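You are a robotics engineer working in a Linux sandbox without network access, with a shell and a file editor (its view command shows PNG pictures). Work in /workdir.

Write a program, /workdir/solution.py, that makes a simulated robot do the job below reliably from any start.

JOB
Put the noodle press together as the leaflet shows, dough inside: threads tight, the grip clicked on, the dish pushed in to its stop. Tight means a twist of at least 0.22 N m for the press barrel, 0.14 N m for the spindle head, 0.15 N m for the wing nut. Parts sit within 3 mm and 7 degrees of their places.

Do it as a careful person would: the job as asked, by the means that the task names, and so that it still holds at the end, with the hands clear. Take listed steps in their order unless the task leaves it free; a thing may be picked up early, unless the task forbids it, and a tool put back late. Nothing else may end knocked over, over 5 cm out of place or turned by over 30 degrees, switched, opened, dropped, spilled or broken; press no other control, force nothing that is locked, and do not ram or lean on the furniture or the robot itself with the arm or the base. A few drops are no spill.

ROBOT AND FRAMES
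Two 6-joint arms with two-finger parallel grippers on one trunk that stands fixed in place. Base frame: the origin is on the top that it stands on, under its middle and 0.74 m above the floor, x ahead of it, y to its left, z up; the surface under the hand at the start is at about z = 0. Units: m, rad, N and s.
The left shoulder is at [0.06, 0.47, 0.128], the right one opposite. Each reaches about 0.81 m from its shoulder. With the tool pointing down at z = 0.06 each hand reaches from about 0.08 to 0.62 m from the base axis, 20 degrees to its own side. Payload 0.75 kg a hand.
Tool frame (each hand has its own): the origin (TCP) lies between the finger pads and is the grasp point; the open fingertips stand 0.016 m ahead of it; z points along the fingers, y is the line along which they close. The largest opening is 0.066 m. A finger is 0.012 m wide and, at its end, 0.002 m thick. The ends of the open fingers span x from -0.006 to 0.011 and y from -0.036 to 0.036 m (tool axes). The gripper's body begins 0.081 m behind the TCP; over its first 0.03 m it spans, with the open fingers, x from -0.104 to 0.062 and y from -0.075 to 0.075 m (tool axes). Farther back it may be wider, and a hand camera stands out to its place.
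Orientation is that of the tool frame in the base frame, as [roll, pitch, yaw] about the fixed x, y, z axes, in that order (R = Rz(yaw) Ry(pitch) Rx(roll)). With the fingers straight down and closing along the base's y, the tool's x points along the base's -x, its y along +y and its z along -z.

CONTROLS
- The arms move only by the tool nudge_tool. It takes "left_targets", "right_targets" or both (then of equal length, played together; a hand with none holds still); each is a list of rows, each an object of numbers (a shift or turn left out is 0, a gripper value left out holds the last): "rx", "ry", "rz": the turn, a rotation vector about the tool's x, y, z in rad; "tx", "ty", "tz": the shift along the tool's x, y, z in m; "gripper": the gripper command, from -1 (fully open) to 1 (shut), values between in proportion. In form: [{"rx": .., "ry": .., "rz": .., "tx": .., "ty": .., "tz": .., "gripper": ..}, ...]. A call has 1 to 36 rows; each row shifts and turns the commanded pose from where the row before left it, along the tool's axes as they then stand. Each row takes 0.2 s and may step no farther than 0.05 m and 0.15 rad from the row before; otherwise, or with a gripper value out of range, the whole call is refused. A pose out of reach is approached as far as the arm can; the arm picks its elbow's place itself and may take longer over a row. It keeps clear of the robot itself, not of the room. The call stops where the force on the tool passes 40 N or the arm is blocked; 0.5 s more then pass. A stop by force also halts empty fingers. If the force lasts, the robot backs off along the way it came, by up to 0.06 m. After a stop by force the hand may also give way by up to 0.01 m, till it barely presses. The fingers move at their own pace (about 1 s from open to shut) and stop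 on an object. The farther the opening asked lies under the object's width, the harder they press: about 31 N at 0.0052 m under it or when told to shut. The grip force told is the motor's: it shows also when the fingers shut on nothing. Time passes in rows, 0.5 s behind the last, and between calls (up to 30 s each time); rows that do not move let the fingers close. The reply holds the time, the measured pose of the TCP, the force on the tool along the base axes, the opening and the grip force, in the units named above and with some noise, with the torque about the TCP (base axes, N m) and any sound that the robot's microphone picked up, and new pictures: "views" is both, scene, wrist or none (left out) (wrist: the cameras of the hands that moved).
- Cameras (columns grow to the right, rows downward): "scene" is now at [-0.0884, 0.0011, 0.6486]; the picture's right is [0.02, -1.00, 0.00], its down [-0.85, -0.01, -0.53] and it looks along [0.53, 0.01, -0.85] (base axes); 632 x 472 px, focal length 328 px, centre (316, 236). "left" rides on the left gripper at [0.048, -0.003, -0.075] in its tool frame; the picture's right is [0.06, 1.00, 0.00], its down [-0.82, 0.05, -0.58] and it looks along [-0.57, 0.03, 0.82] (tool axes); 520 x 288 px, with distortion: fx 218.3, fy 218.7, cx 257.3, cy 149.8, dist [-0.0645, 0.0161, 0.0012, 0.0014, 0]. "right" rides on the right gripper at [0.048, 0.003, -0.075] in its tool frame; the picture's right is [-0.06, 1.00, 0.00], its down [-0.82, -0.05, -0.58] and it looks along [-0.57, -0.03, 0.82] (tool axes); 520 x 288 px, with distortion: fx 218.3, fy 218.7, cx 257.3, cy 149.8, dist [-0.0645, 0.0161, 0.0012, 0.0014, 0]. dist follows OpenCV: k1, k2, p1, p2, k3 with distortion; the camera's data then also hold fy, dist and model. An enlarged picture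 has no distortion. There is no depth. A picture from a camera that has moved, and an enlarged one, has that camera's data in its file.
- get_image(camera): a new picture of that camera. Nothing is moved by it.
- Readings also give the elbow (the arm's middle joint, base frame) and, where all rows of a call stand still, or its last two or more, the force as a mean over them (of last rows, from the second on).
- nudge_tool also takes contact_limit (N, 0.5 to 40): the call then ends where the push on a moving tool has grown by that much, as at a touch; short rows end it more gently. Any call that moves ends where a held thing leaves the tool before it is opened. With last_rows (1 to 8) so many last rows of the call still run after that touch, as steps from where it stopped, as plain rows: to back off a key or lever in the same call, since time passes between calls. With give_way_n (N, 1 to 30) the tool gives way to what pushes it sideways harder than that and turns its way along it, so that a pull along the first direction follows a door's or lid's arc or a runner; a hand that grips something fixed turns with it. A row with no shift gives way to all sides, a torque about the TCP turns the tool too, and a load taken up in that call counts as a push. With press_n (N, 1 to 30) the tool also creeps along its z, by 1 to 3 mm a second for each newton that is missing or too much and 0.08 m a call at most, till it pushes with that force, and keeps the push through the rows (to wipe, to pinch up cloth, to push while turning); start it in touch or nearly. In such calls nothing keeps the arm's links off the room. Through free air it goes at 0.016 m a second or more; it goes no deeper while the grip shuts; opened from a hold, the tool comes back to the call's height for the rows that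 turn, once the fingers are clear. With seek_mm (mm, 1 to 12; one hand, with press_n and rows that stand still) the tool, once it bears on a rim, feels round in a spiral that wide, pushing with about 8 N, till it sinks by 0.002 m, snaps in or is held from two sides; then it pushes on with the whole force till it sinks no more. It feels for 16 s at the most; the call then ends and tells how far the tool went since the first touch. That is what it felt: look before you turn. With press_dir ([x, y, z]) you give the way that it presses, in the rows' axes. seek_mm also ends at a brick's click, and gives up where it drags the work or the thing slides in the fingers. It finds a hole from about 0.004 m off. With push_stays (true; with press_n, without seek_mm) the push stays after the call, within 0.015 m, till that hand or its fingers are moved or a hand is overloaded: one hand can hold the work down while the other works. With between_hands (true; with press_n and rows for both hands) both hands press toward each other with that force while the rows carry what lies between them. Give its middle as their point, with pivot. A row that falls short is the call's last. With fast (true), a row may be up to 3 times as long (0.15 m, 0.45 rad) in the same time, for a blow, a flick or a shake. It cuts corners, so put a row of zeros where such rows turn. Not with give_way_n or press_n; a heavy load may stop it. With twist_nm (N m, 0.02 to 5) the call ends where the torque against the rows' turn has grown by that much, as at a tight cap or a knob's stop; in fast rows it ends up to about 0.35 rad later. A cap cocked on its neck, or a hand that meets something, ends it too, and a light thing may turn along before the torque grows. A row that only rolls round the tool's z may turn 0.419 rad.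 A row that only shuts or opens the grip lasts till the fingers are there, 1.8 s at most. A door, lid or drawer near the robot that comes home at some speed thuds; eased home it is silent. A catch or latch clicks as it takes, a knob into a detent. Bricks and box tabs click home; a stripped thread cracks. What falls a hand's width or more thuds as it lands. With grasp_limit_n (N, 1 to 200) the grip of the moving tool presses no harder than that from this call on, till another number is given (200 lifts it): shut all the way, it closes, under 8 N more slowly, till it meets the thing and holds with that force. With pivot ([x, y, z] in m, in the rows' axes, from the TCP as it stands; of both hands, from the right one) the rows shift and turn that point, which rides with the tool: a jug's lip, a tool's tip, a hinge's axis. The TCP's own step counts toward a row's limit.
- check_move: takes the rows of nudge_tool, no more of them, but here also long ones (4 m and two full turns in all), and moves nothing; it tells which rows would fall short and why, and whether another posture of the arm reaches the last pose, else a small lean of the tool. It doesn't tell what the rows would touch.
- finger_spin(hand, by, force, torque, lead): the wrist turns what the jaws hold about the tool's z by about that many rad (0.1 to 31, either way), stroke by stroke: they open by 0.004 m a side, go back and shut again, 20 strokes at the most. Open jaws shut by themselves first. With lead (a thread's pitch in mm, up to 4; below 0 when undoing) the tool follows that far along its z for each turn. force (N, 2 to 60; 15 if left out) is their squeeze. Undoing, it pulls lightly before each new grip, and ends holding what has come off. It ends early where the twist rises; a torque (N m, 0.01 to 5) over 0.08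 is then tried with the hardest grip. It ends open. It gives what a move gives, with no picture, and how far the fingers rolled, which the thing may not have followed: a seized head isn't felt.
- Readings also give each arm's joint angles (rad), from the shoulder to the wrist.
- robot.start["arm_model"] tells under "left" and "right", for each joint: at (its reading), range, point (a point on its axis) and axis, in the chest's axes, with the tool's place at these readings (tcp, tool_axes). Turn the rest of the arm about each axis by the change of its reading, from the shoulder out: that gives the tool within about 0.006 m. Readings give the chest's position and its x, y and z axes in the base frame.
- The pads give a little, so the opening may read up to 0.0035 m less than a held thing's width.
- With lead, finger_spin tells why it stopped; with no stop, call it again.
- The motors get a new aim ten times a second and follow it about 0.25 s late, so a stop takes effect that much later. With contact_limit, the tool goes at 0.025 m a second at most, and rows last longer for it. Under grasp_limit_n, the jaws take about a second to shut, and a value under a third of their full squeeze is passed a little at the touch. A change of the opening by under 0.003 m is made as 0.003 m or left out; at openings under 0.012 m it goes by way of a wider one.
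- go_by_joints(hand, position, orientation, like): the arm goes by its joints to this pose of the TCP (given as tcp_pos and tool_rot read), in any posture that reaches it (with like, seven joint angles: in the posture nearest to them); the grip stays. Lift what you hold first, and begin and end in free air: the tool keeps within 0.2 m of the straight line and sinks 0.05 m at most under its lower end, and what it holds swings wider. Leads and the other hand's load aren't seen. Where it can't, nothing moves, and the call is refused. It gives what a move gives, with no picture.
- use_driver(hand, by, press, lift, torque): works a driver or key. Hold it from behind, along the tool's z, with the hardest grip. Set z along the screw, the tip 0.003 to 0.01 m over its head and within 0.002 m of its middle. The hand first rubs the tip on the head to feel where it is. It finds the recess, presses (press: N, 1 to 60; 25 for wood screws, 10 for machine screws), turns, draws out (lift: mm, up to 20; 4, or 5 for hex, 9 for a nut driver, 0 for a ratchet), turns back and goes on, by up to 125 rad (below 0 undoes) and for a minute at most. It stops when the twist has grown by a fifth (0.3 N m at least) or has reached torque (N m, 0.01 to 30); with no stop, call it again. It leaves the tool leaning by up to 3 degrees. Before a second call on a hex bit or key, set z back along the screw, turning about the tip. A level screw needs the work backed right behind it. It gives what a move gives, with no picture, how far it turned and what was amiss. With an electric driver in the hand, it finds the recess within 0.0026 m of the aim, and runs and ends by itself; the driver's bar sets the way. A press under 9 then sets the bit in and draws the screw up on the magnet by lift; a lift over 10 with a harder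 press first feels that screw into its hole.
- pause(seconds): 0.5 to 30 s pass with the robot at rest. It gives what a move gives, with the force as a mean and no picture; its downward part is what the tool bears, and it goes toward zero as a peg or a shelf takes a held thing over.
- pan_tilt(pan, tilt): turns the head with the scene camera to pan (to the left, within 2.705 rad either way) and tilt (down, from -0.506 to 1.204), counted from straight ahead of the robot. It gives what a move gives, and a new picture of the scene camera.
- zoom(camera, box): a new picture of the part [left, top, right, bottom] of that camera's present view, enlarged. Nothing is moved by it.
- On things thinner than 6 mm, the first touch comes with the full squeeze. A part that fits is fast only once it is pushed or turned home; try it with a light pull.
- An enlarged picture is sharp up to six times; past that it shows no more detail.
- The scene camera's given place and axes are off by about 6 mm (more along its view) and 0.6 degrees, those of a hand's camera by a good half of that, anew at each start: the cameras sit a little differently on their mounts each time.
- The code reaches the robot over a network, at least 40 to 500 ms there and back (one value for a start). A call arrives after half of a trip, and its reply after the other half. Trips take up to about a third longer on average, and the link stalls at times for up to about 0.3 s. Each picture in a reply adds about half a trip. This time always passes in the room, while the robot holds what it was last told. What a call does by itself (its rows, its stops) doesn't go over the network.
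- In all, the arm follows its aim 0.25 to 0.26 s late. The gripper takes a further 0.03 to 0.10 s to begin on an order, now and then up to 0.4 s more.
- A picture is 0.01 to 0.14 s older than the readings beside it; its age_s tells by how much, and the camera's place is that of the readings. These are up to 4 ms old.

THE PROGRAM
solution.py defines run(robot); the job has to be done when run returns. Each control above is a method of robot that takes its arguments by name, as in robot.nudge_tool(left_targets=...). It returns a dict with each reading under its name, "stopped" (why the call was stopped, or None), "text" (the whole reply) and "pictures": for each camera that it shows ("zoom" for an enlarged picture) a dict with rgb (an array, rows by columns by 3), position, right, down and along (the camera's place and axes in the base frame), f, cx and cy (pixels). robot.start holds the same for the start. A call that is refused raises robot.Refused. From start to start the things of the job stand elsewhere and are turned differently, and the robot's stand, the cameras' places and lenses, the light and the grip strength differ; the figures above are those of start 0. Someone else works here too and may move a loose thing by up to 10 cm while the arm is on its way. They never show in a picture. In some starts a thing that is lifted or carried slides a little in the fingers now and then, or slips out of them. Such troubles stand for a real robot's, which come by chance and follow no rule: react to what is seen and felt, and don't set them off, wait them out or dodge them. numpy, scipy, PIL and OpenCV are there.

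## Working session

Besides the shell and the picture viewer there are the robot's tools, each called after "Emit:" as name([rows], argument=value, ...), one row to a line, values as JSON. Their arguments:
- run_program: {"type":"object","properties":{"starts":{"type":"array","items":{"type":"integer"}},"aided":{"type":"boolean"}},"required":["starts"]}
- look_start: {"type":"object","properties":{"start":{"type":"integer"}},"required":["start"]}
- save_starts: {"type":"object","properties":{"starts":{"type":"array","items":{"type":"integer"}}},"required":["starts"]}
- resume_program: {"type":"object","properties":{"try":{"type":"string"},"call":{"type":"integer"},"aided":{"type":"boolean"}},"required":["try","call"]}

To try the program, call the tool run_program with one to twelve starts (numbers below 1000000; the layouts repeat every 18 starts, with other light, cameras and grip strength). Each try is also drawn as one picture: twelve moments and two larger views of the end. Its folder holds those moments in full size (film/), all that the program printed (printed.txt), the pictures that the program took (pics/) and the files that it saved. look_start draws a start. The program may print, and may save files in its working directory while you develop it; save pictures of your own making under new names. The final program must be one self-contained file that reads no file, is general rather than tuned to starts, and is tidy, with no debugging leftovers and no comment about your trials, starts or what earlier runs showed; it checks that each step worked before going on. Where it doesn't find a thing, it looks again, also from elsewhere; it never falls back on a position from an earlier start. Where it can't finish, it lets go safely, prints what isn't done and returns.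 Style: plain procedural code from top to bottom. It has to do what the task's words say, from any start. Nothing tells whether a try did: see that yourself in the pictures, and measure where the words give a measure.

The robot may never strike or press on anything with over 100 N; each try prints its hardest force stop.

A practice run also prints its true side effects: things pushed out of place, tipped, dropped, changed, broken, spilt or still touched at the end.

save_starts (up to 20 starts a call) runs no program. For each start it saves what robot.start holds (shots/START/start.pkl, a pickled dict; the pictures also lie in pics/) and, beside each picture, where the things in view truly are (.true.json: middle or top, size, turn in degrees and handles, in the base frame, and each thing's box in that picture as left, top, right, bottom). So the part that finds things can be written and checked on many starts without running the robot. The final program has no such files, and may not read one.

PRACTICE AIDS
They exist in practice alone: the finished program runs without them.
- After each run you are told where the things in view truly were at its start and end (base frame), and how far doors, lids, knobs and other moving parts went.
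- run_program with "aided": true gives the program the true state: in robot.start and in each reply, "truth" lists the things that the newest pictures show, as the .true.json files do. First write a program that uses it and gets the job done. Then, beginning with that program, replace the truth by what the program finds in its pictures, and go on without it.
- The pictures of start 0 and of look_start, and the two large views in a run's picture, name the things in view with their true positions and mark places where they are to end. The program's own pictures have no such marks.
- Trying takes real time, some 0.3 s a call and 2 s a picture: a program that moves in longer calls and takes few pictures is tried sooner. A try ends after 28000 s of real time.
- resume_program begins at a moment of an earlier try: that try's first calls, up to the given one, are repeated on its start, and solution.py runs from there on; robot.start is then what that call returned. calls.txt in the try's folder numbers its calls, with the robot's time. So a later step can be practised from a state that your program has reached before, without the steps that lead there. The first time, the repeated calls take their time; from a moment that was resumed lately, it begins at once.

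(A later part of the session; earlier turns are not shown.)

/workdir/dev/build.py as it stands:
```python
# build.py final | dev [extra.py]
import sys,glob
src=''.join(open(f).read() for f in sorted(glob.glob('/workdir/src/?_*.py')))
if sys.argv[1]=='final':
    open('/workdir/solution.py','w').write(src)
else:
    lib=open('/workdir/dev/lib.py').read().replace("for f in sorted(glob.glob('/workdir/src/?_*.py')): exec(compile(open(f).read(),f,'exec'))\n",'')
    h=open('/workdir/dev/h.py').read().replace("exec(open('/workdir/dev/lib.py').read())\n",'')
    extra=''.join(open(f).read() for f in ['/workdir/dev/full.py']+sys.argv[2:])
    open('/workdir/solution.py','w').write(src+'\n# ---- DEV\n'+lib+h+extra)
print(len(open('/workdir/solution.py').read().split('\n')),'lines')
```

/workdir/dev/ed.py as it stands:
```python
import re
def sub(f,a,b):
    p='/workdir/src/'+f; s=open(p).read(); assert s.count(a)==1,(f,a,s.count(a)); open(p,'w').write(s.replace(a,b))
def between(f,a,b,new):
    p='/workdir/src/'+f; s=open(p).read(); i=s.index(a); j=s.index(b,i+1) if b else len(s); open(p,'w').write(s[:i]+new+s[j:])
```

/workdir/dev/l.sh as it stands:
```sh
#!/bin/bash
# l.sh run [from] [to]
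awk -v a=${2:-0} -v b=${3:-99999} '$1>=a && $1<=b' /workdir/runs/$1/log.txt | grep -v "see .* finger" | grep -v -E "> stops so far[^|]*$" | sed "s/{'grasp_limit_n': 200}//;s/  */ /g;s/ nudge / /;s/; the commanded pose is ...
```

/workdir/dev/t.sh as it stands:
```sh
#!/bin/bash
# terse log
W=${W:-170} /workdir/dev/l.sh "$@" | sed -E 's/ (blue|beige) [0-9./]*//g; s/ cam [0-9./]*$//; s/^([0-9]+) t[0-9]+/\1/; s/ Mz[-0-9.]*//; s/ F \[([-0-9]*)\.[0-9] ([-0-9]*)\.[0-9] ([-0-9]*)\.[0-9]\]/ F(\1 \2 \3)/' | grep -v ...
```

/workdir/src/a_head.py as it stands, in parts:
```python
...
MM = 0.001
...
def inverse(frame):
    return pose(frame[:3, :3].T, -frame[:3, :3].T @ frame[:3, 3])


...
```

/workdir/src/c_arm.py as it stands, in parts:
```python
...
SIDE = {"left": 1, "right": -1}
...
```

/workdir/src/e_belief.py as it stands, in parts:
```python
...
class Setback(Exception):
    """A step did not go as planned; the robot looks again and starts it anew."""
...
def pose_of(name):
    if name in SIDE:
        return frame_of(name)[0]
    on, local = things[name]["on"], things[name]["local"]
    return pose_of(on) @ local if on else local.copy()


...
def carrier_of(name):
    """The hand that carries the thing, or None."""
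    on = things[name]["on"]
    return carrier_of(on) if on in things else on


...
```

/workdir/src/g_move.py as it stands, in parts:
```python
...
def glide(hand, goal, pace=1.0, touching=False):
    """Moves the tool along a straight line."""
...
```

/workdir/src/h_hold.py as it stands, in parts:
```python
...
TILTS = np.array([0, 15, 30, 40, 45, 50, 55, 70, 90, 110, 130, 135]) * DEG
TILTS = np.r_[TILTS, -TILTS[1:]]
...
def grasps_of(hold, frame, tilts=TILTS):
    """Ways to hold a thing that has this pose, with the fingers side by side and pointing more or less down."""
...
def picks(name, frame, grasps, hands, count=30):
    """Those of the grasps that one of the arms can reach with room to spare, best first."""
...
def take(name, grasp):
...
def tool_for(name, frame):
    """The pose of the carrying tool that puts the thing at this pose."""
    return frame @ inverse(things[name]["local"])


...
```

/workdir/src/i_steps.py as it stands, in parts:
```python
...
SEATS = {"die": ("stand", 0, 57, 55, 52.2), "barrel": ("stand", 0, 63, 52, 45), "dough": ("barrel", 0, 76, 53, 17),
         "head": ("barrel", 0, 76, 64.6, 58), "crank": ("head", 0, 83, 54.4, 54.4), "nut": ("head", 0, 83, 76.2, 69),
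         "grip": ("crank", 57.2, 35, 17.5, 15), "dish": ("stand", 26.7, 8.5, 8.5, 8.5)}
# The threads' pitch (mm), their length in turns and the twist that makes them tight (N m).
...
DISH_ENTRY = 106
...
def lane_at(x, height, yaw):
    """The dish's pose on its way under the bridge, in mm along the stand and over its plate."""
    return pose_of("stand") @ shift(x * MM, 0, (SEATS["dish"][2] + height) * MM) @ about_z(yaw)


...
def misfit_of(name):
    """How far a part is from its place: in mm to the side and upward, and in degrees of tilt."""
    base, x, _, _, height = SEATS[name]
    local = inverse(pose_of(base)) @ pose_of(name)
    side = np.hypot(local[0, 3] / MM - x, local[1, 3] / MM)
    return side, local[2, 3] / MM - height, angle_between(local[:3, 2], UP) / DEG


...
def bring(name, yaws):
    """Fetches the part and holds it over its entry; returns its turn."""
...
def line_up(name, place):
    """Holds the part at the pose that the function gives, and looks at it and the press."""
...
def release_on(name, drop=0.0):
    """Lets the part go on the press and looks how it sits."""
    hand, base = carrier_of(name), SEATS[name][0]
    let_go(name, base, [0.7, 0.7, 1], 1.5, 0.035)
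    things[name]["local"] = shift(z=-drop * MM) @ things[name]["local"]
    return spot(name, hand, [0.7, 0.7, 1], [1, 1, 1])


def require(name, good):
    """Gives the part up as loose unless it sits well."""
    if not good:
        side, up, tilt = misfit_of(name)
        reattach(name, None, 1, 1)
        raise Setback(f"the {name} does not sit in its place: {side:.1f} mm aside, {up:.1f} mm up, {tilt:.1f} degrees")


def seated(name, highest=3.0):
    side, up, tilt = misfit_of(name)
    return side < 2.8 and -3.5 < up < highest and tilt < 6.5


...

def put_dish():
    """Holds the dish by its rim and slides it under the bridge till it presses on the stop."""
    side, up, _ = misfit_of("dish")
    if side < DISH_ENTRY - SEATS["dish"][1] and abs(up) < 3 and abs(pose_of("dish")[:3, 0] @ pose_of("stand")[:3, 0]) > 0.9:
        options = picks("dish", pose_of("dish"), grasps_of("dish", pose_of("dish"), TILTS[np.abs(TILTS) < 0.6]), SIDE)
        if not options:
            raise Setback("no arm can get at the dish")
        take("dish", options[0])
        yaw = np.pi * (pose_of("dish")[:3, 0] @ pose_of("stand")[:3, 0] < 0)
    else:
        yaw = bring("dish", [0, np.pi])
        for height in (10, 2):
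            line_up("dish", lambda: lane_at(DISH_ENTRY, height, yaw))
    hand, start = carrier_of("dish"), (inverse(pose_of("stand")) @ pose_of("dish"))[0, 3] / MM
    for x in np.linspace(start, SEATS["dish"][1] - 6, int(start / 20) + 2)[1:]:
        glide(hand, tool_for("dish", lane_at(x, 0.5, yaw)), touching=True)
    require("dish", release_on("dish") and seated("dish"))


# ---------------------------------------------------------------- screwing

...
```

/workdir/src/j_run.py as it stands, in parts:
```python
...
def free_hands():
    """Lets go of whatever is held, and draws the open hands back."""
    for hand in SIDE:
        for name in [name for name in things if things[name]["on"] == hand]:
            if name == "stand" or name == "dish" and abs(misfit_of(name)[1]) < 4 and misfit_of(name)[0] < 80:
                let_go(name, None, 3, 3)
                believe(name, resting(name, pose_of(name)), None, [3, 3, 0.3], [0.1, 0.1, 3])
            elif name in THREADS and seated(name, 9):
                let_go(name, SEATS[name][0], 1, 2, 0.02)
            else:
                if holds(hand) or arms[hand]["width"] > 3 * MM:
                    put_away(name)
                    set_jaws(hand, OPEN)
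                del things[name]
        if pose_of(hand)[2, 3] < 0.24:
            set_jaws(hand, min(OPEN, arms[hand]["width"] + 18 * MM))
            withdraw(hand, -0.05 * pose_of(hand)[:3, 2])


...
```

```bash
cd /workdir && for k in 6 7 8 9; do grep -E "MISFIT" runs/036_start$k/log.txt; tail -16 runs/036_start$k/log.txt | grep -E " (dish|stand) .*yaw" | cut -c1-100; done; dev/t.sh 036_start6 146 169 | cut -c1-130; dev/t.sh 036_start7 96 128 | grep -v "see scene"| cut -c1-130
```

```text
166 t316   MISFIT dish [2.7 0.9 0.1] True
169 t326     stand  [277.2 39.0 -0.1] z[-0.0 -0.0]^ yaw-173
169 t326     dish stand [253.0 36.8 9.3] z[0.0 -0.0]^ yaw7
108 t193   MISFIT dish [3.1 2.2 1.6] False
127 t224   MISFIT dish [2.6 1.7 1.6] True
130 t233     stand  [198.8 -3.7 -0.2] z[0.2 -0.0]^ yaw11
130 t233     dish stand [222.5 1.3 9.9] z[-0.4 1.5]^ yaw11
84 t149   MISFIT dish [2.7 -0.6 0.7] True
87 t159     stand  [216.5 86.9 -0.1] z[-0.1 -0.1]^ yaw-108
87 t159     dish stand [210.3 63.4 7.7] z[0.6 0.1]^ yaw72
106 t185   MISFIT dish [2.7 0.4 0.1] True
109 t194     stand  [263.1 -37.5 0.1] z[-0.0 -0.0]^ yaw169
109 t194     dish stand [239.4 -32.5 9.0] z[-0.1 0.1]^ yaw-10

146 R 7 [327.7 -354.2 66.8] z[-3.7 -2.8]v yaw-26 F(-0 -1 -7) w2.3/33 
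147 see right dish 0.66/0.5
147 see right crank 0.69/0.3
148 R 36 [149.8 -17.5 48.5] z[-0.3 8.2]v yaw-172 F(0 1 2) w2.3/33 
149 see right dish 0.71/0.2
149 see right stand 0.72/1.8 barrel 0.74/3.9
150 R 4 [147.6 -16.5 35.5] z[-1.2 7.7]v yaw-172 F(-0 -3 1) w2.3/33 
151 R 4 [147.5 -14.2 38.3] z[-1.4 8.0]v yaw-172 F(-1 -0 -7) w2.3/33 
152 R 4 [147.8 -12.5 40.3] z[-1.6 8.7]v yaw-172 F(2 13 -4) w2.3/33 
153 see right dish 0.71/0.1
153 see right stand 0.56/0.3 barrel 0.73/0.6
154 R 4 [148.8 -13.7 34.8] z[-1.3 8.8]v yaw-173 F(1 2 2) w2.3/33 
155 R 4 [147.2 -14.0 34.1] z[-1.6 8.6]v yaw-173 F(-1 -9 0) w2.3/33 
156 see right dish 0.71/0.1
156 see right stand 0.48/0.4 head 0.64/0.7
157 R 5 [160.3 -12.2 32.4] z[-1.9 8.5]v yaw-172 F(-3 -11 0) w2.3/33 
158 R 5 [175.6 -10.4 32.4] z[-1.8 8.3]v yaw-172 F(-5 -10 -0) w2.3/33 
159 R 5 [189.3 -8.2 32.1] z[-1.6 8.5]v yaw-172 F(-4 -11 0) w2.3/33 
160 R 5 [203.6 -5.7 32.3] z[-1.8 8.6]v yaw-172 F(-4 -12 0) w2.3/33 
161 R 5 [217.8 -3.6 32.0] z[-1.7 8.6]v yaw-172 F(-6 -12 0) w2.3/33 
162 R 5 [228.5 -2.4 32.6] z[-1.9 8.5]v yaw-172 F(-7 -12 1) w2.3/33 
162 DO release_on dish
163 R 4 [228.5 -2.1 32.6] z[-1.9 8.5]v yaw-172 F(-4 -10 1) w2.3/32 
164 R 1 [228.6 -1.9 32.7] z[-1.9 8.7]v yaw-172 F(-4 -10 1) w20.3/0 
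165 R 7 [229.9 -7.4 66.4] z[-2.0 8.8]v yaw-172 F(-0 -0 -6) w20.3/0 
166 see right stand 0.74/0.5 dish 0.82/0.5
166 MISFIT dish [2.7 0.9 0.1] True
167 R 1 [230.4 -6.0 68.9] z[-1.9 8.7]v yaw-172 F(0 1 -4) w38.2/0 
168 R 8 [231.5 -14.0 116.9] z[-2.1 8.7]v yaw-172 F(-0 1 -6) w38.2/0 
169 R 23 [249.2 -502.0 278.3] z[-0.1 1.9]v yaw-180 F(5 0 5) w38.2/0 
169 PRINT The noodle press is put together.
169 stand [277.2 39.0 -0.1] z[-0.0 -0.0]^ yaw-173
169[414.7 361.3 -0.4] z[-0.1 0.0]^ yaw-1
169[362.3 -232.0 0.0] z[0.1 -0.0]^ yaw-3
169 dish stand [253.0 36.8 9.3] z[0.0 -0.0]^ yaw7
169 head [404.8 353.1 36.4] z[51.2 25.8]v yaw117
169 die [245.5 326.2 -0.6] z[0.2 0.2]^ yaw0
169 grip [519.6 -83.6 10.6] z[24.4 -51.7]^ yaw25
169 nut [232.5 -253.1 8.9] z[-18.6 -54.2]^ yaw-19
169 barrel [354.8 361.8 8.1] z[-0.1 -0.0]^ yaw-1
169 dough [378.1 231.6 8.7] z[0.2 -0.5]^ yaw-106
169 leaflet [548.7 78.7 0.0] z[0.0 0.0]^ yaw0
169 crank [353.0 -175.1 20.0] z[49.5 -28.8]v yaw60
169 left [0.2 0.2 -0.3 -0.7 -0.5 -0.0] [-1.0 4.0 -0.4] [-1.6 0.7 3.4] [-0.1 -0.1 -0.2]
169 right [-0.2 -0.2 0.2 0.8 -0.2 -3.0] [0.8 3.2 0.4] [1.1 -2.7 3.6] [-0.3 0.3 0.1]
169 END cpu 98


96 R 4 [341.3 -10.3 31.4] z[-1.5 13.4]v yaw-170 F(2 5 7) w2.4/27 
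97 R 4 [341.6 -10.4 30.6] z[-1.2 13.5]v yaw-170 F(4 8 6) w2.4/27 
98 see right dish 0.53/0.4
98 see right stand 0.77/0.1 head 0.83/0.3 die 0.73/0.2
99 R 5 [334.7 -17.0 31.5] z[-0.4 13.2]v yaw-170 F(10 11 -0) w2.4/28 
100 R 6 [324.4 -21.0 32.2] z[-0.1 13.4]v yaw-170 F(10 11 0) w2.4/27 
101 R 6 [310.7 -23.2 32.8] z[-0.1 13.7]v yaw-170 F(9 11 -0) w2.4/27 
102 R 6 [296.1 -25.2 33.3] z[-0.1 13.5]v yaw-171 F(9 9 0) w2.4/27 
103 R 6 [281.9 -27.5 33.1] z[-0.2 13.7]v yaw-170 F(8 8 -0) w2.4/26 
104 R 6 [266.5 -29.3 33.0] z[-0.1 13.7]v yaw-170 F(7 7 -0) w2.4/27 
104 DO release_on dish
105 R 4 [266.3 -29.6 32.9] z[0.2 13.6]v yaw-170 F(2 3 0) w2.4/27 
106 R 1 [265.8 -29.8 32.9] z[0.0 13.5]v yaw-170 F(2 3 -0) w20.4/0 
107 R 8 [266.9 -40.2 65.8] z[0.6 13.3]v yaw-170 F(0 1 -6) w20.4/0 
108 see right stand 0.68/0.6 barrel 0.54/1.6 dish 0.84/2.4
108 MISFIT dish [3.1 2.2 1.6] False
108 PRINT the dish: the dish does not sit in its place: 3.1 mm aside, 2.2 mm up, 1.6 degrees
109 R 1 [266.2 -39.9 66.1] z[0.5 13.1]v yaw-170 F(-2 -2 -0) w38.4/0 
110 R 9 [264.6 -52.1 114.7] z[0.7 12.7]v yaw-170 F(-0 -0 -5) w38.4/0 
111 R 20 [247.9 -503.1 278.0] z[0.3 1.6]v yaw-180 F(6 1 4) w38.4/0 
113 DO take dish R+0 c0.5
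114 R 1 [247.3 -503.6 277.7] z[0.2 1.6]v yaw-180 F(4 0 4) w23.3/0 
115 R 21 [266.6 -45.7 93.6] z[-2.3 10.0]v yaw-169 F(-5 -10 -1) w23.3/0 
116 R 4 [268.1 -41.8 99.8] z[-2.3 10.5]v yaw-169 F(0 -0 -2) w23.3/0 
117 see right stand 0.69/1.4 dish 0.83/1.0
118 R 7 [267.6 -34.5 59.0] z[-1.8 10.6]v yaw-170 F(1 1 3) w23.3/0 
119 see right stand 0.78/0.7 barrel 0.64/1.3 dish 0.77/1.1
120 R 6 [265.1 -28.7 30.8] z[-1.7 10.3]v yaw-170 F(1 0 2) w23.3/0 
121 R 1 [264.9 -28.8 30.2] z[-1.5 10.1]v yaw-170 F(1 0 4) w2.4/27 
122 R 4 [264.7 -28.1 30.1] z[-1.9 11.7]v yaw-169 F(5 10 0) w2.4/27 
123 R 4 [260.2 -29.3 30.0] z[-1.9 11.7]v yaw-169 F(4 6 -0) w2.4/27 
123 DO release_on dish
124 R 4 [259.5 -28.5 30.5] z[-2.0 11.9]v yaw-169 F(4 5 -0) w2.4/27 
125 R 1 [259.4 -28.8 30.3] z[-2.0 11.9]v yaw-169 F(-1 -2 -0) w20.4/0 
126 R 7 [259.9 -36.5 61.8] z[-2.0 11.6]v yaw-169 F(-0 -0 -7) w20.4/0 
127 see right stand 0.71/0.2 barrel 0.75/0.1 dish 0.82/1.0
127 MISFIT dish [2.6 1.7 1.6] True
128 R 1 [258.9 -37.1 62.1] z[-2.0 11.4]v yaw-169 F(-1 -3 -0) w38.4/0 
```

View /workdir/runs/036_start6/film.png

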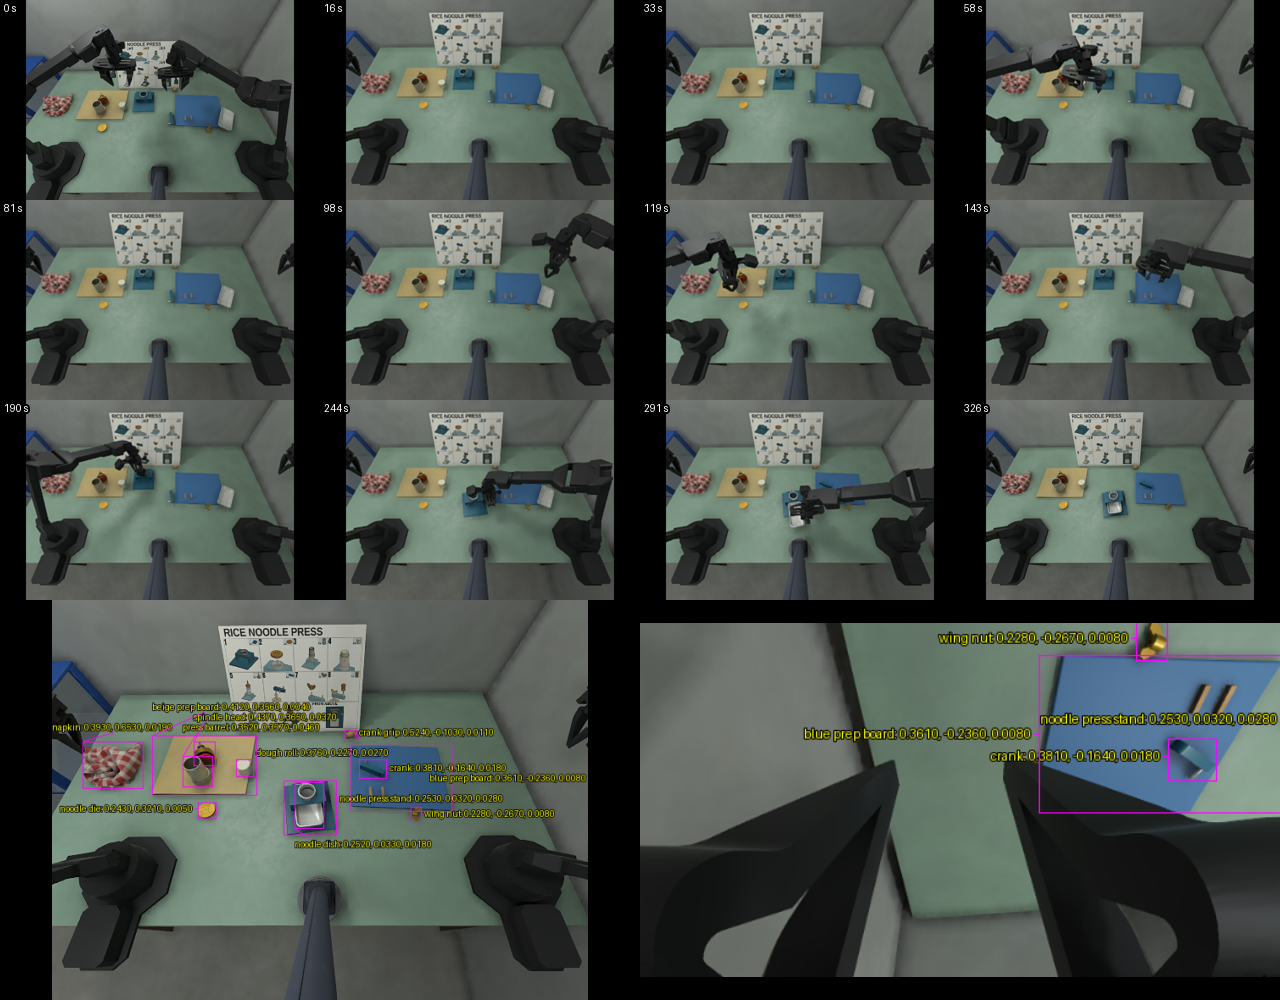

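```bash
cd /workdir && cat > /tmp/e2.py <<'E'
exec(open('/workdir/dev/ed.py').read())
sub('i_steps.py','"dish": ("stand", 26.7,','"dish": ("stand", 24.2,')
between('i_steps.py','def put_dish(','# ---------------------------------------------------------------- screwing','''def dish_way_left():
    """How far the dish is from its stop, in mm."""
    return (inverse(pose_of("stand")) @ pose_of("dish"))[0, 3] / MM - SEATS["dish"][1]


def dish_in_lane():
    side, up, _ = misfit_of("dish")
    return side < DISH_ENTRY - SEATS["dish"][1] and abs(up) < 4 and abs(pose_of("dish")[:3, 0] @ pose_of("stand")[:3, 0]) > 0.9


def put_dish():
    """Holds the dish by its rim and slides it under the bridge till it presses on the stop."""
    if dish_in_lane():
        options = picks("dish", pose_of("dish"), grasps_of("dish", pose_of("dish"), TILTS[np.abs(TILTS) < 0.6]), SIDE)
        if not options:
            raise Setback("no arm can get at the dish")
        take("dish", options[0])
        yaw = np.pi * (pose_of("dish")[:3, 0] @ pose_of("stand")[:3, 0] < 0)
    else:
        yaw = bring("dish", [0, np.pi])
        for height in (10, 3):
            line_up("dish", lambda: lane_at(DISH_ENTRY, height, yaw))
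    hand, stop = carrier_of("dish"), SEATS["dish"][1]
    for left in np.arange(0, dish_way_left() - 5, 15)[::-1]:
        glide(hand, tool_for("dish", lane_at(stop + left, 1.5, yaw)), touching=True)
    for beyond in (8, 12, 16):
        glide(hand, tool_for("dish", lane_at(stop - beyond, 0.5, yaw)), touching=True)
        if dish_way_left() < 0.5:
            break
    require("dish", release_on("dish") and seated("dish") and dish_way_left() < 1.5)


''')
sub('j_run.py','''name == "dish" and abs(misfit_of(name)[1]) < 4 and misfit_of(name)[0] < 80:''','''name == "dish" and dish_in_lane():''')
E
python /tmp/e2.py && python dev/build.py dev
```

```text
2238 lines
```

Emit:
run_program(starts=[6,7,8,9])

```text
start 6: the program ran to its end; ended at 1275 s after 660 calls; force stops 2, the hardest at 40 N; side effects: none; picture: runs/037_start6/film.png
truly, at the start (base frame, m): noodle press stand middle [0.426, 0.102, 0.028], turned -89.0 degrees; noodle die middle [0.243, 0.321, 0.005], turned -81.0 degrees; dough roll middle [0.376, 0.227, 0.027], turned 51.0 degrees; crank middle [0.293, -0.059, 0.01], turned -174.0 degrees; noodle dish middle [0.286, -0.376, 0.018], turned 63.0 degrees; press barrel middle [0.352, 0.357, 0.046], turned 90.0 degrees; spindle head middle [0.437, 0.365, 0.037], turned 27.0 degrees; wing nut middle [0.228, -0.267, 0.008], turned -18.0 degrees; crank grip middle [0.524, -0.103, 0.011], turned -152.0 degrees; blue prep board middle [0.361, -0.236, 0.008], turned -93.0 degrees; noodle press leaflet middle [0.643, 0.075, 0.133], turned -90.0 degrees; beige prep board middle [0.412, 0.356, 0.004], turned -90.0 degrees
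truly, at the end (base frame, m): noodle press stand middle [0.268, 0.047, 0.028], turned -92.0 degrees; noodle die middle [0.291, 0.046, 0.057], turned 117.0 degrees; dough roll middle [0.29, 0.045, 0.081], turned -32.0 degrees; crank middle [0.296, 0.073, 0.174], turned 79.0 degrees; noodle dish middle [0.293, -0.363, 0.018], turned 62.0 degrees; press barrel middle [0.29, 0.046, 0.082], turned -122.0 degrees; spindle head middle [0.29, 0.046, 0.143], turned 169.0 degrees; wing nut middle [0.29, 0.046, 0.183], turned 74.0 degrees; crank grip middle [0.524, -0.103, 0.011], turned -152.0 degrees; napkin middle [0.393, 0.653, 0.019], its own corners [[0.388, 0.667, 0.001], [0.329, 0.582, 0.001], [0.484, 0.616, 0.001], [0.448, 0.78, -0.017]], 23% lying open; beige prep board middle [0.412, 0.356, 0.004], turned -90.0 degrees; blue prep board middle [0.369, -0.223, 0.008], turned -94.0 degrees
387 t736 the crank: stopped in row 6 (right hand): the force on the tool passed its limit at 40 N (the readings are from after the stop); the commanded pose is now the measured one
502 t944 the wing nut: stopped in row 5 (right hand): the force on the tool passed its limit at 40 N (the readings are from after the stop); the commanded pose is now the measured one
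652 t1265 the grip: no arm can move the grip on
654 t1265 the grip: no arm can move the grip on
656 t1265 the grip: no arm can move the grip on
658 t1265 the grip: no arm can move the grip on
660 t1265 the grip: no arm can move the grip on

start 7: the program ran to its end; ended at 992 s after 531 calls; force stops 0; side effects: none; picture: runs/037_start7/film.png
truly, at the start (base frame, m): noodle press stand middle [0.422, 0.043, 0.028], turned 112.0 degrees; noodle die middle [0.408, 0.181, 0.013], turned 78.0 degrees; dough roll middle [0.178, 0.179, 0.019], turned 123.0 degrees; crank middle [0.37, -0.449, 0.017], turned 137.0 degrees; noodle dish middle [0.481, -0.362, 0.018], turned -164.0 degrees; press barrel middle [0.374, 0.324, 0.036], turned -93.0 degrees; spindle head middle [0.455, 0.255, 0.049], turned 88.0 degrees; wing nut middle [0.339, -0.086, 0.009], turned -23.0 degrees; crank grip middle [0.498, -0.15, 0.019], turned -125.0 degrees; blue prep board middle [0.403, -0.273, 0.008], turned -89.0 degrees; beige prep board middle [0.407, 0.302, 0.004], turned -92.0 degrees; noodle press leaflet middle [0.642, 0.012, 0.133], turned -90.0 degrees
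truly, at the end (base frame, m): noodle press stand middle [0.211, 0.004, 0.028], turned 87.0 degrees; noodle die middle [0.189, 0.005, 0.057], turned -103.0 degrees; crank middle [0.196, -0.022, 0.174], turned -75.0 degrees; noodle dish middle [0.213, 0.003, 0.018], turned -93.0 degrees; press barrel middle [0.189, 0.005, 0.082], turned 3.0 degrees; spindle head middle [0.189, 0.005, 0.143], turned 16.0 degrees; wing nut middle [0.189, 0.005, 0.183], turned 104.0 degrees; crank grip middle [0.204, -0.05, 0.189], turned -35.0 degrees; napkin middle [0.394, 0.603, 0.019], its own corners [[0.389, 0.617, 0.001], [0.329, 0.532, 0.001], [0.484, 0.566, 0.001], [0.448, 0.73, -0.017]], 23% lying open; beige prep board middle [0.407, 0.302, 0.004], turned -92.0 degrees; blue prep board middle [0.403, -0.273, 0.008], turned -89.0 degrees
531 t992 The noodle press is put together.

start 8: the program ran to its end; ended at 1328 s after 691 calls; force stops 5, the hardest at 40 N; side effects: press dish is still touched; picture: runs/037_start8/film.png
truly, at the start (base frame, m): noodle press stand middle [0.321, 0.087, 0.028], turned -25.0 degrees; noodle die middle [0.352, 0.451, 0.013], turned 104.0 degrees; dough roll middle [0.361, 0.248, 0.027], turned -34.0 degrees; crank middle [0.128, -0.259, 0.025], turned 77.0 degrees; noodle dish middle [0.261, -0.342, 0.017], turned 151.0 degrees; press barrel middle [0.241, 0.338, 0.036], turned -146.0 degrees; spindle head middle [0.329, 0.343, 0.037], turned 78.0 degrees; wing nut middle [0.417, -0.174, 0.009], turned -104.0 degrees; crank grip middle [0.298, -0.101, 0.019], turned -157.0 degrees; blue prep board middle [0.239, -0.194, 0.008], turned -94.0 degrees; noodle press leaflet middle [0.542, 0.086, 0.133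], turned -87.0 degrees; beige prep board middle [0.295, 0.357, 0.004], turned -89.0 degrees
truly, at the end (base frame, m): noodle press stand middle [0.24, 0.048, 0.028], turned -17.0 degrees; noodle die middle [0.246, 0.068, 0.057], turned -7.0 degrees; dough roll middle [0.246, 0.069, 0.081], turned 3.0 degrees; crank middle [0.266, 0.088, 0.174], turned 44.0 degrees; noodle dish middle [0.238, 0.046, 0.02], turned -17.0 degrees; press barrel middle [0.246, 0.069, 0.082], turned 81.0 degrees; spindle head middle [0.246, 0.069, 0.143], turned 46.0 degrees; wing nut middle [0.246, 0.069, 0.183], turned 177.0 degrees; crank grip middle [0.286, 0.109, 0.189], turned -81.0 degrees; blue prep board middle [0.244, -0.191, 0.008], turned -94.0 degrees; napkin middle [0.293, 0.653, 0.019], its own corners [[0.288, 0.667, 0.001], [0.229, 0.582, 0.001], [0.384, 0.616, 0.001], [0.348, 0.78, -0.017]], 23% lying open; beige prep board middle [0.295, 0.357, 0.004], turned -89.0 degrees; noodle press leaflet middle [0.542, 0.086, 0.133], turned -87.0 degrees
46 t92 the die: the stand is not where it was
350 t670 the crank: the crank does not sit in its place: 0.8 mm aside, 3.0 mm up, 5.3 degrees
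616 t1181 the dish: stopped in row 5 (right hand): the force on the tool passed its limit at 40 N (the readings are from after the stop); the commanded pose is now the measured one
634 t1217 the dish: stopped in row 5 (right hand): the force on the tool passed its limit at 40 N (the readings are from after the stop); the commanded pose is now the measured one
653 t1254 the dish: stopped in row 5 (right hand): the force on the tool passed its limit at 40 N (the readings are from after the stop); the commanded pose is now the measured one
673 t1292 the dish: stopped in row 5 (right hand): the force on the tool passed its limit at 40 N (the readings are from after the stop); the commanded pose is now the measured one
691 t1328 the dish: stopped in row 5 (right hand): the force on the tool passed its limit at 40 N (the readings are from after the stop); the commanded pose is now the measured one

start 9: the program ran to its end; ended at 1121 s after 606 calls; force stops 1, the hardest at 40 N; side effects: press crank is still touched; picture: runs/037_start9/film.png
truly, at the start (base frame, m): noodle press stand middle [0.348, -0.025, 0.028], turned -90.0 degrees; noodle die middle [0.321, 0.083, 0.005], turned -90.0 degrees; dough roll middle [0.332, 0.363, 0.027], turned -136.0 degrees; crank middle [0.261, -0.123, 0.017], turned -172.0 degrees; noodle dish middle [0.402, -0.428, 0.018], turned -40.0 degrees; press barrel middle [0.288, 0.26, 0.046], turned 90.0 degrees; spindle head middle [0.387, 0.239, 0.037], turned 61.0 degrees; wing nut middle [0.195, -0.189, 0.009], turned 130.0 degrees; crank grip middle [0.366, -0.104, 0.011], turned -99.0 degrees; beige prep board middle [0.348, 0.26, 0.004], turned -90.0 degrees; noodle press leaflet middle [0.593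, -0.025, 0.133], turned -90.0 degrees; blue prep board middle [0.359, -0.311, 0.008], turned -89.0 degrees
truly, at the end (base frame, m): noodle press stand middle [0.237, -0.031, 0.028], turned -94.0 degrees; noodle die middle [0.259, -0.033, 0.057], turned 50.0 degrees; dough roll middle [0.26, -0.032, 0.081], turned 91.0 degrees; crank middle [0.233, -0.024, 0.174], turned 160.0 degrees; noodle dish middle [0.235, -0.029, 0.018], turned -94.0 degrees; press barrel middle [0.259, -0.033, 0.082], turned 116.0 degrees; spindle head middle [0.259, -0.033, 0.143], turned 70.0 degrees; wing nut middle [0.259, -0.033, 0.182], turned 155.0 degrees; crank grip middle [0.205, -0.014, 0.189], turned 69.0 degrees; napkin middle [0.343, 0.553, 0.019], its own corners [[0.338, 0.567, 0.001], [0.279, 0.482, 0.001], [0.434, 0.516, 0.001], [0.398, 0.68, -0.017]], 23% lying open; blue prep board middle [0.359, -0.311, 0.008], turned -89.0 degrees; beige prep board middle [0.348, 0.26, 0.004], turned -90.0 degrees; noodle press leaflet middle [0.593, -0.025, 0.133], turned -90.0 degrees
41 t86 the die: the crank is not where it was
77 t165 the die: the stand is not between the fingers
606 t1121 clearing the hands: stopped in row 7 (right hand): the force on the tool passed its limit at 40 N (the readings are from after the stop); the commanded pose is now the measured one
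606 t1121 The noodle press is put together.
```

```bash
cd /workdir; grep -E "STEP|PRINT|MISFIT|  DO (take|set|put|drag)|screw [bh]|dough sc" runs/037_start6/log.txt | cut -c1-120; dev/t.sh 037_start6 378 392 | cut -c1-130; dev/t.sh 037_start6 492 506 | cut -c1-130
```

```text
1 t1 STEP looking round
132 t206 STEP the die
136 t211   DO drag_stand [290.0 50.0 0.0] z[0.0 0.0]^ yaw-179
136 t211   DO take stand L-15 c0.3
157 t279   DO take die L+0 c0.1
181 t323   MISFIT die [0.5 1.0 1.2] True
181 t323 STEP the barrel
184 t329   DO take barrel L+0 c0.0
210 t373   MISFIT barrel [0.2 6.4 0.2] True
210 t373   DO screw barrel
224 t408 screw barrel 5.39 False False [0.2 3.9 0.1]
232 t430 screw barrel 10.86 False False [0.2 1.4 0.1]
262 t474 screw barrel 12.76 True True [0.2 0.5 0.3]
263 t477 STEP the dough
266 t485   DO take dough L+0 c0.4
301 t550 dough score 0.89930344
301 t550 STEP the head
303 t550   DO take head L+70 c0.9
332 t603   MISFIT head [0.6 6.1 0.2] True
332 t603   DO screw head
346 t640 screw head 5.4 False False [0.2 3.5 0.3]
354 t662 screw head 10.82 False False [0.1 1.1 0.3]
366 t690 screw head 12.6 True True [0.3 0.1 0.4]
367 t692 STEP the crank
378 t712   DO take crank R+110 c0.1
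387 t736 PRINT the crank: stopped in row 6 (right hand): the force on the tool passed its limit at 40 N (the readings ar
403 t763   DO take crank R-110 c1.3
414 t789   DO set_down crank [307.2 -159.3 19.5] z[28.6 -49.6]^ yaw30
423 t808   DO take crank R-55 c0.1
433 t826   DO set_down crank [336.9 -187.9 8.0] z[0.0 0.0]^ yaw84
442 t845   DO take crank R-30 c1.0
488 t916   MISFIT crank [0.6 1.2 4.1] True
488 t916 STEP the wing nut
491 t922   DO take nut R+90 c2.2
502 t944 PRINT the wing nut: stopped in row 5 (right hand): the force on the tool passed its limit at 40 N (the readings
502 t944   DO put_away nut
515 t965   DO take nut R+90 c3.1
547 t1022   MISFIT nut [0.4 7.0 1.2] True
649 t1260 STEP the grip
652 t1265 PRINT the grip: no arm can move the grip on
654 t1265 PRINT the grip: no arm can move the grip on
656 t1265 PRINT the grip: no arm can move the grip on
658 t1265 PRINT the grip: no arm can move the grip on
660 t1265 PRINT the grip: no arm can move the grip on

378 DO lower crank 
378 DO take crank R+110 c0.1
379 R 1 [247.3 -500.5 277.8] z[-0.2 1.7]v yaw-180 F(-1 1 -1) w28.1/0 
380 L 28 [247.1 500.3 281.8] z[0.1 -0.6]v yaw180 F(4 2 4) w65.9/0 
381 R 20 [270.1 -78.9 80.9] z[-2.1 18.4]v yaw96 F(-4 -8 -0) w28.1/0 
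382 see right stand 0.57/4.5
383 see right stand 0.53/0.5 crank 0.54/19.9
384 R 8 [251.5 -69.3 43.8] z[-2.8 17.0]v yaw93 F(0 -0 2) w28.1/0 
385 see right crank 0.50/1.6
386 R 6 [255.1 -51.4 38.1] z[-1.2 13.1]v yaw92 F(-5 -14 20) w27.7/0 
387 R 6 [255.1 -51.0 38.2] z[-1.0 13.0]v yaw93 F(-2 -3 0) w28.1/0 stopped in row 6 (right hand): the force on the tool passed its 
387 PRINT the crank: stopped in row 6 (right hand): the force on the tool passed its limit at 40 N (the readings are from after th
388 R 1 [253.2 -51.0 38.1] z[-1.2 12.9]v yaw93 F(-2 -2 0) w45.6/0 
389 R 8 [253.6 -63.0 83.3] z[-1.4 12.6]v yaw93 F(-0 0 -6) w46.0/0 
390 R 21 [246.1 -502.3 275.9] z[0.4 1.3]v yaw180 F(5 0 3) w46.0/0 
392 see scene stand 0.67/0.1 head 0.75/0.2 barrel 0.71/0.1
392 see scene stand 0.68/0.1 dish 0.76/0.1 grip 0.66/0.1 nut 0.81/0.1 barrel 0.58/0.1


492 R 1 [248.1 -501.6 278.1] z[0.4 1.5]v yaw180 F(4 0 3) w48.8/0 
493 R 16 [209.8 -261.2 90.3] z[16.6 -7.3]v yaw-110 F(0 0 4) w48.8/0 
494 R 4 [207.7 -258.3 89.9] z[16.8 -6.7]v yaw-109 F(3 7 -0) w48.8/0 
495 see right nut 0.73/1.6
496 R 7 [218.2 -260.8 52.7] z[17.5 -6.0]v yaw-108 F(0 3 4) w48.8/0 
497 see right nut 0.77/0.6
498 R 5 [228.7 -265.1 27.8] z[17.8 -6.4]v yaw-109 F(0 3 5) w48.8/0 
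499 R 3 [228.9 -265.3 24.0] z[17.8 -6.2]v yaw-109 F(-2 2 15) w48.4/0 
500 R 1 {grasp_limit_n: 4} [228.4 -264.5 22.7] z[18.0 -6.0]v yaw-109 F(-1 4 10) w39.4/3 
501 R 14 [231.5 -266.9 24.7] z[0.1 0.4]v yaw-109 F(-7 -5 2) w39.4/4 
502 R 5 [237.6 -259.4 25.0] z[1.0 1.5]v yaw-109 F(-1 -1 0) w39.4/4 stopped in row 5 (right hand): the force on the tool passed its
502 PRINT the wing nut: stopped in row 5 (right hand): the force on the tool passed its limit at 40 N (the readings are from after
502 DO put_away nut
503 R 8 [236.3 -261.4 61.6] z[0.7 1.0]v yaw-109 F(0 0 -6) w39.4/4 
504 R 8 [201.7 -240.5 77.0] z[18.3 -6.0]v yaw-109 F(3 9 -1) w39.4/4 
505 R 30 {press_n: 2, press_dir: [0.022997972220302025, 0.3471165569064348, 0.9375399667188468]} [201.8 -239.6 58.6] z[18.6 -5.3]v
506 R 1 [201.9 -240.3 58.0] z[18.8 -5.6]v yaw-109 F(1 -0 3) w65.9/0 
```

```bash
cd /workdir && dev/t.sh 037_start8 596 636 | grep -v "see scene" | cut -c1-130; dev/t.sh 037_start9 594 606 | cut -c1-130 | head -20
```

```text
596 R 1 [311.2 -330.7 30.3] z[-17.0 -1.3]v yaw64 F(5 2 3) w2.3/33 
597 R 7 [310.4 -331.1 64.7] z[-16.9 -1.4]v yaw65 F(-0 -0 -6) w2.3/33 
598 see right dish 0.76/2.8
599 R 32 [176.1 -49.2 54.2] z[11.7 9.3]v yaw-105 F(-0 -1 1) w2.3/33 
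600 see right dish 0.74/0.2
600 see right stand 0.73/0.4
601 R 6 [170.3 -53.5 34.8] z[11.4 8.6]v yaw-104 F(1 1 3) w2.3/33 
602 R 4 [168.9 -51.3 35.8] z[10.9 9.5]v yaw-104 F(-0 0 -6) w2.3/33 
603 R 4 [169.5 -50.6 38.2] z[10.9 9.8]v yaw-104 F(-0 1 -7) w2.3/33 
604 see right dish 0.74/0.1
604 see right stand 0.63/0.4
605 R 4 [170.8 -52.0 32.4] z[11.2 9.7]v yaw-104 F(-0 2 3) w2.3/33 
606 R 4 [169.3 -50.9 32.4] z[10.9 9.8]v yaw-105 F(-0 -8 1) w2.3/32 
607 see right dish 0.76/0.0
607 see right stand 0.65/0.4
608 R 4 [171.7 -44.2 31.1] z[11.0 9.9]v yaw-105 F(-2 -10 -0) w2.3/33 
609 R 5 [176.3 -30.8 31.1] z[11.0 9.8]v yaw-105 F(-2 -10 -0) w2.3/33 
610 R 5 [180.5 -16.1 31.0] z[11.0 9.7]v yaw-105 F(-3 -11 0) w2.3/33 
611 R 5 [184.8 -1.1 31.2] z[11.0 9.8]v yaw-105 F(-3 -11 -0) w2.3/33 
612 R 5 [189.1 12.6 31.2] z[10.9 9.8]v yaw-105 F(-3 -12 0) w2.3/33 
613 R 5 [192.5 26.6 31.0] z[11.0 9.3]v yaw-105 F(-2 -13 1) w2.3/33 
614 R 4 [193.2 28.3 30.7] z[10.8 8.0]v yaw-105 F(-7 -28 8) w2.3/33 
615 R 5 [193.4 28.7 30.6] z[10.4 7.2]v yaw-105 F(-7 -22 14) w2.3/33 
616 R 5 [193.7 29.7 30.7] z[10.4 6.7]v yaw-105 F(1 6 1) w2.3/32 stopped in row 5 (right hand): the force on the tool passed its li
616 PRINT the dish: stopped in row 5 (right hand): the force on the tool passed its limit at 40 N (the readings are from after the
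617 R 3 [193.7 29.7 30.7] z[10.5 6.7]v yaw-105 F(0 4 1) w2.3/33 
618 R 1 [194.1 29.8 30.8] z[10.6 6.8]v yaw-105 F(1 4 0) w20.2/0 
619 R 10 [181.9 20.7 85.9] z[10.6 6.4]v yaw-105 F(-0 -1 -6) w20.2/0 
620 R 1 [182.1 20.7 87.0] z[10.6 6.5]v yaw-105 F(0 2 -4) w38.2/0 
621 R 9 [172.6 14.1 135.4] z[10.5 6.3]v yaw-105 F(0 0 -5) w38.2/0 
622 R 25 [248.1 -501.3 276.7] z[0.2 2.1]v yaw-180 F(5 1 5) w38.2/0 
624 DO take dish R-15 c0.7
625 R 1 [248.0 -501.2 276.3] z[0.1 2.1]v yaw-180 F(4 0 4) w23.2/0 
626 R 27 [173.6 15.1 92.3] z[15.0 6.9]v yaw-105 F(-1 -12 -0) w23.2/0 
627 R 4 [170.6 18.4 95.7] z[14.7 7.4]v yaw-104 F(0 3 -3) w23.2/0 
628 see right dish 0.83/1.2 barrel 0.64/0.5 stand 0.63/0.6
629 R 8 [184.7 22.0 61.0] z[14.6 10.1]v yaw-104 F(-0 1 3) w23.2/0 
630 see right dish 0.79/0.6 barrel 0.62/0.7 stand 0.70/0.8
631 R 6 [190.5 26.6 33.2] z[13.8 11.3]v yaw-103 F(-0 1 3) w23.2/0 
632 R 1 [191.0 26.5 31.9] z[13.5 11.5]v yaw-103 F(-1 -1 3) w2.3/33 
633 R 4 [190.9 26.9 31.8] z[14.6 10.2]v yaw-103 F(-6 -28 12) w2.3/33 
634 R 5 [190.9 27.2 31.7] z[14.7 9.2]v yaw-104 F(0 4 2) w2.3/34 stopped in row 5 (right hand): the force on the tool passed its li
634 PRINT the dish: stopped in row 5 (right hand): the force on the tool passed its limit at 40 N (the readings are from after the
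635 R 3 [190.9 27.2 31.8] z[14.8 9.2]v yaw-104 F(0 3 1) w2.3/33 
636 R 1 [190.1 27.3 31.6] z[14.6 9.1]v yaw-104 F(-0 -2 -0) w20.2/0 


594 R 4 [126.1 -52.4 32.7] z[15.8 5.8]v yaw171 F(-0 9 -3) w2.2/33 
595 R 5 [141.6 -54.2 32.4] z[15.6 5.9]v yaw170 F(-0 9 -4) w2.2/33 
596 R 5 [155.9 -56.1 32.0] z[15.7 5.9]v yaw170 F(-0 8 -4) w2.2/33 
597 R 6 [168.9 -58.3 31.9] z[15.5 5.7]v yaw170 F(-0 -0 -5) w2.2/33 
598 R 6 [185.6 -60.0 32.4] z[15.8 5.8]v yaw171 F(-2 -9 -0) w2.2/33 
599 R 5 [199.6 -61.6 32.6] z[15.3 5.8]v yaw171 F(-2 -9 -0) w2.2/33 
600 R 4 [202.0 -60.8 31.9] z[15.1 6.1]v yaw171 F(-6 -7 2) w2.2/33 
600 DO release_on dish
601 R 4 [201.3 -60.6 31.1] z[15.0 6.0]v yaw171 F(-2 -9 0) w2.2/33 
602 R 1 [201.4 -61.4 31.1] z[15.0 5.8]v yaw171 F(-0 -1 -0) w20.2/0 
603 R 7 [193.0 -70.5 51.0] z[14.5 3.7]v yaw171 F(4 8 -17) w20.2/0 
604 see right stand 0.76/0.3 dish 0.79/0.7
604 MISFIT dish [2.3 -0.5 1.0] True
605 R 1 [192.2 -70.7 51.4] z[14.4 3.5]v yaw171 F(3 6 -17) w38.1/0 
606 R 8 [184.2 -86.1 55.9] z[13.0 -1.0]v yaw171 F(0 -0 1) w38.1/0 stopped in row 7 (right hand): the force on the tool passed its 
606 PRINT clearing the hands: stopped in row 7 (right hand): the force on the tool passed its limit at 40 N (the readings are from
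606 PRINT The noodle press is put together.
606 stand [261.3 -34.0 -0.3] z[-0.2 -0.0]^ yaw173
606[345.6 256.4 -0.5] z[-0.1 0.1]^ yaw0
```

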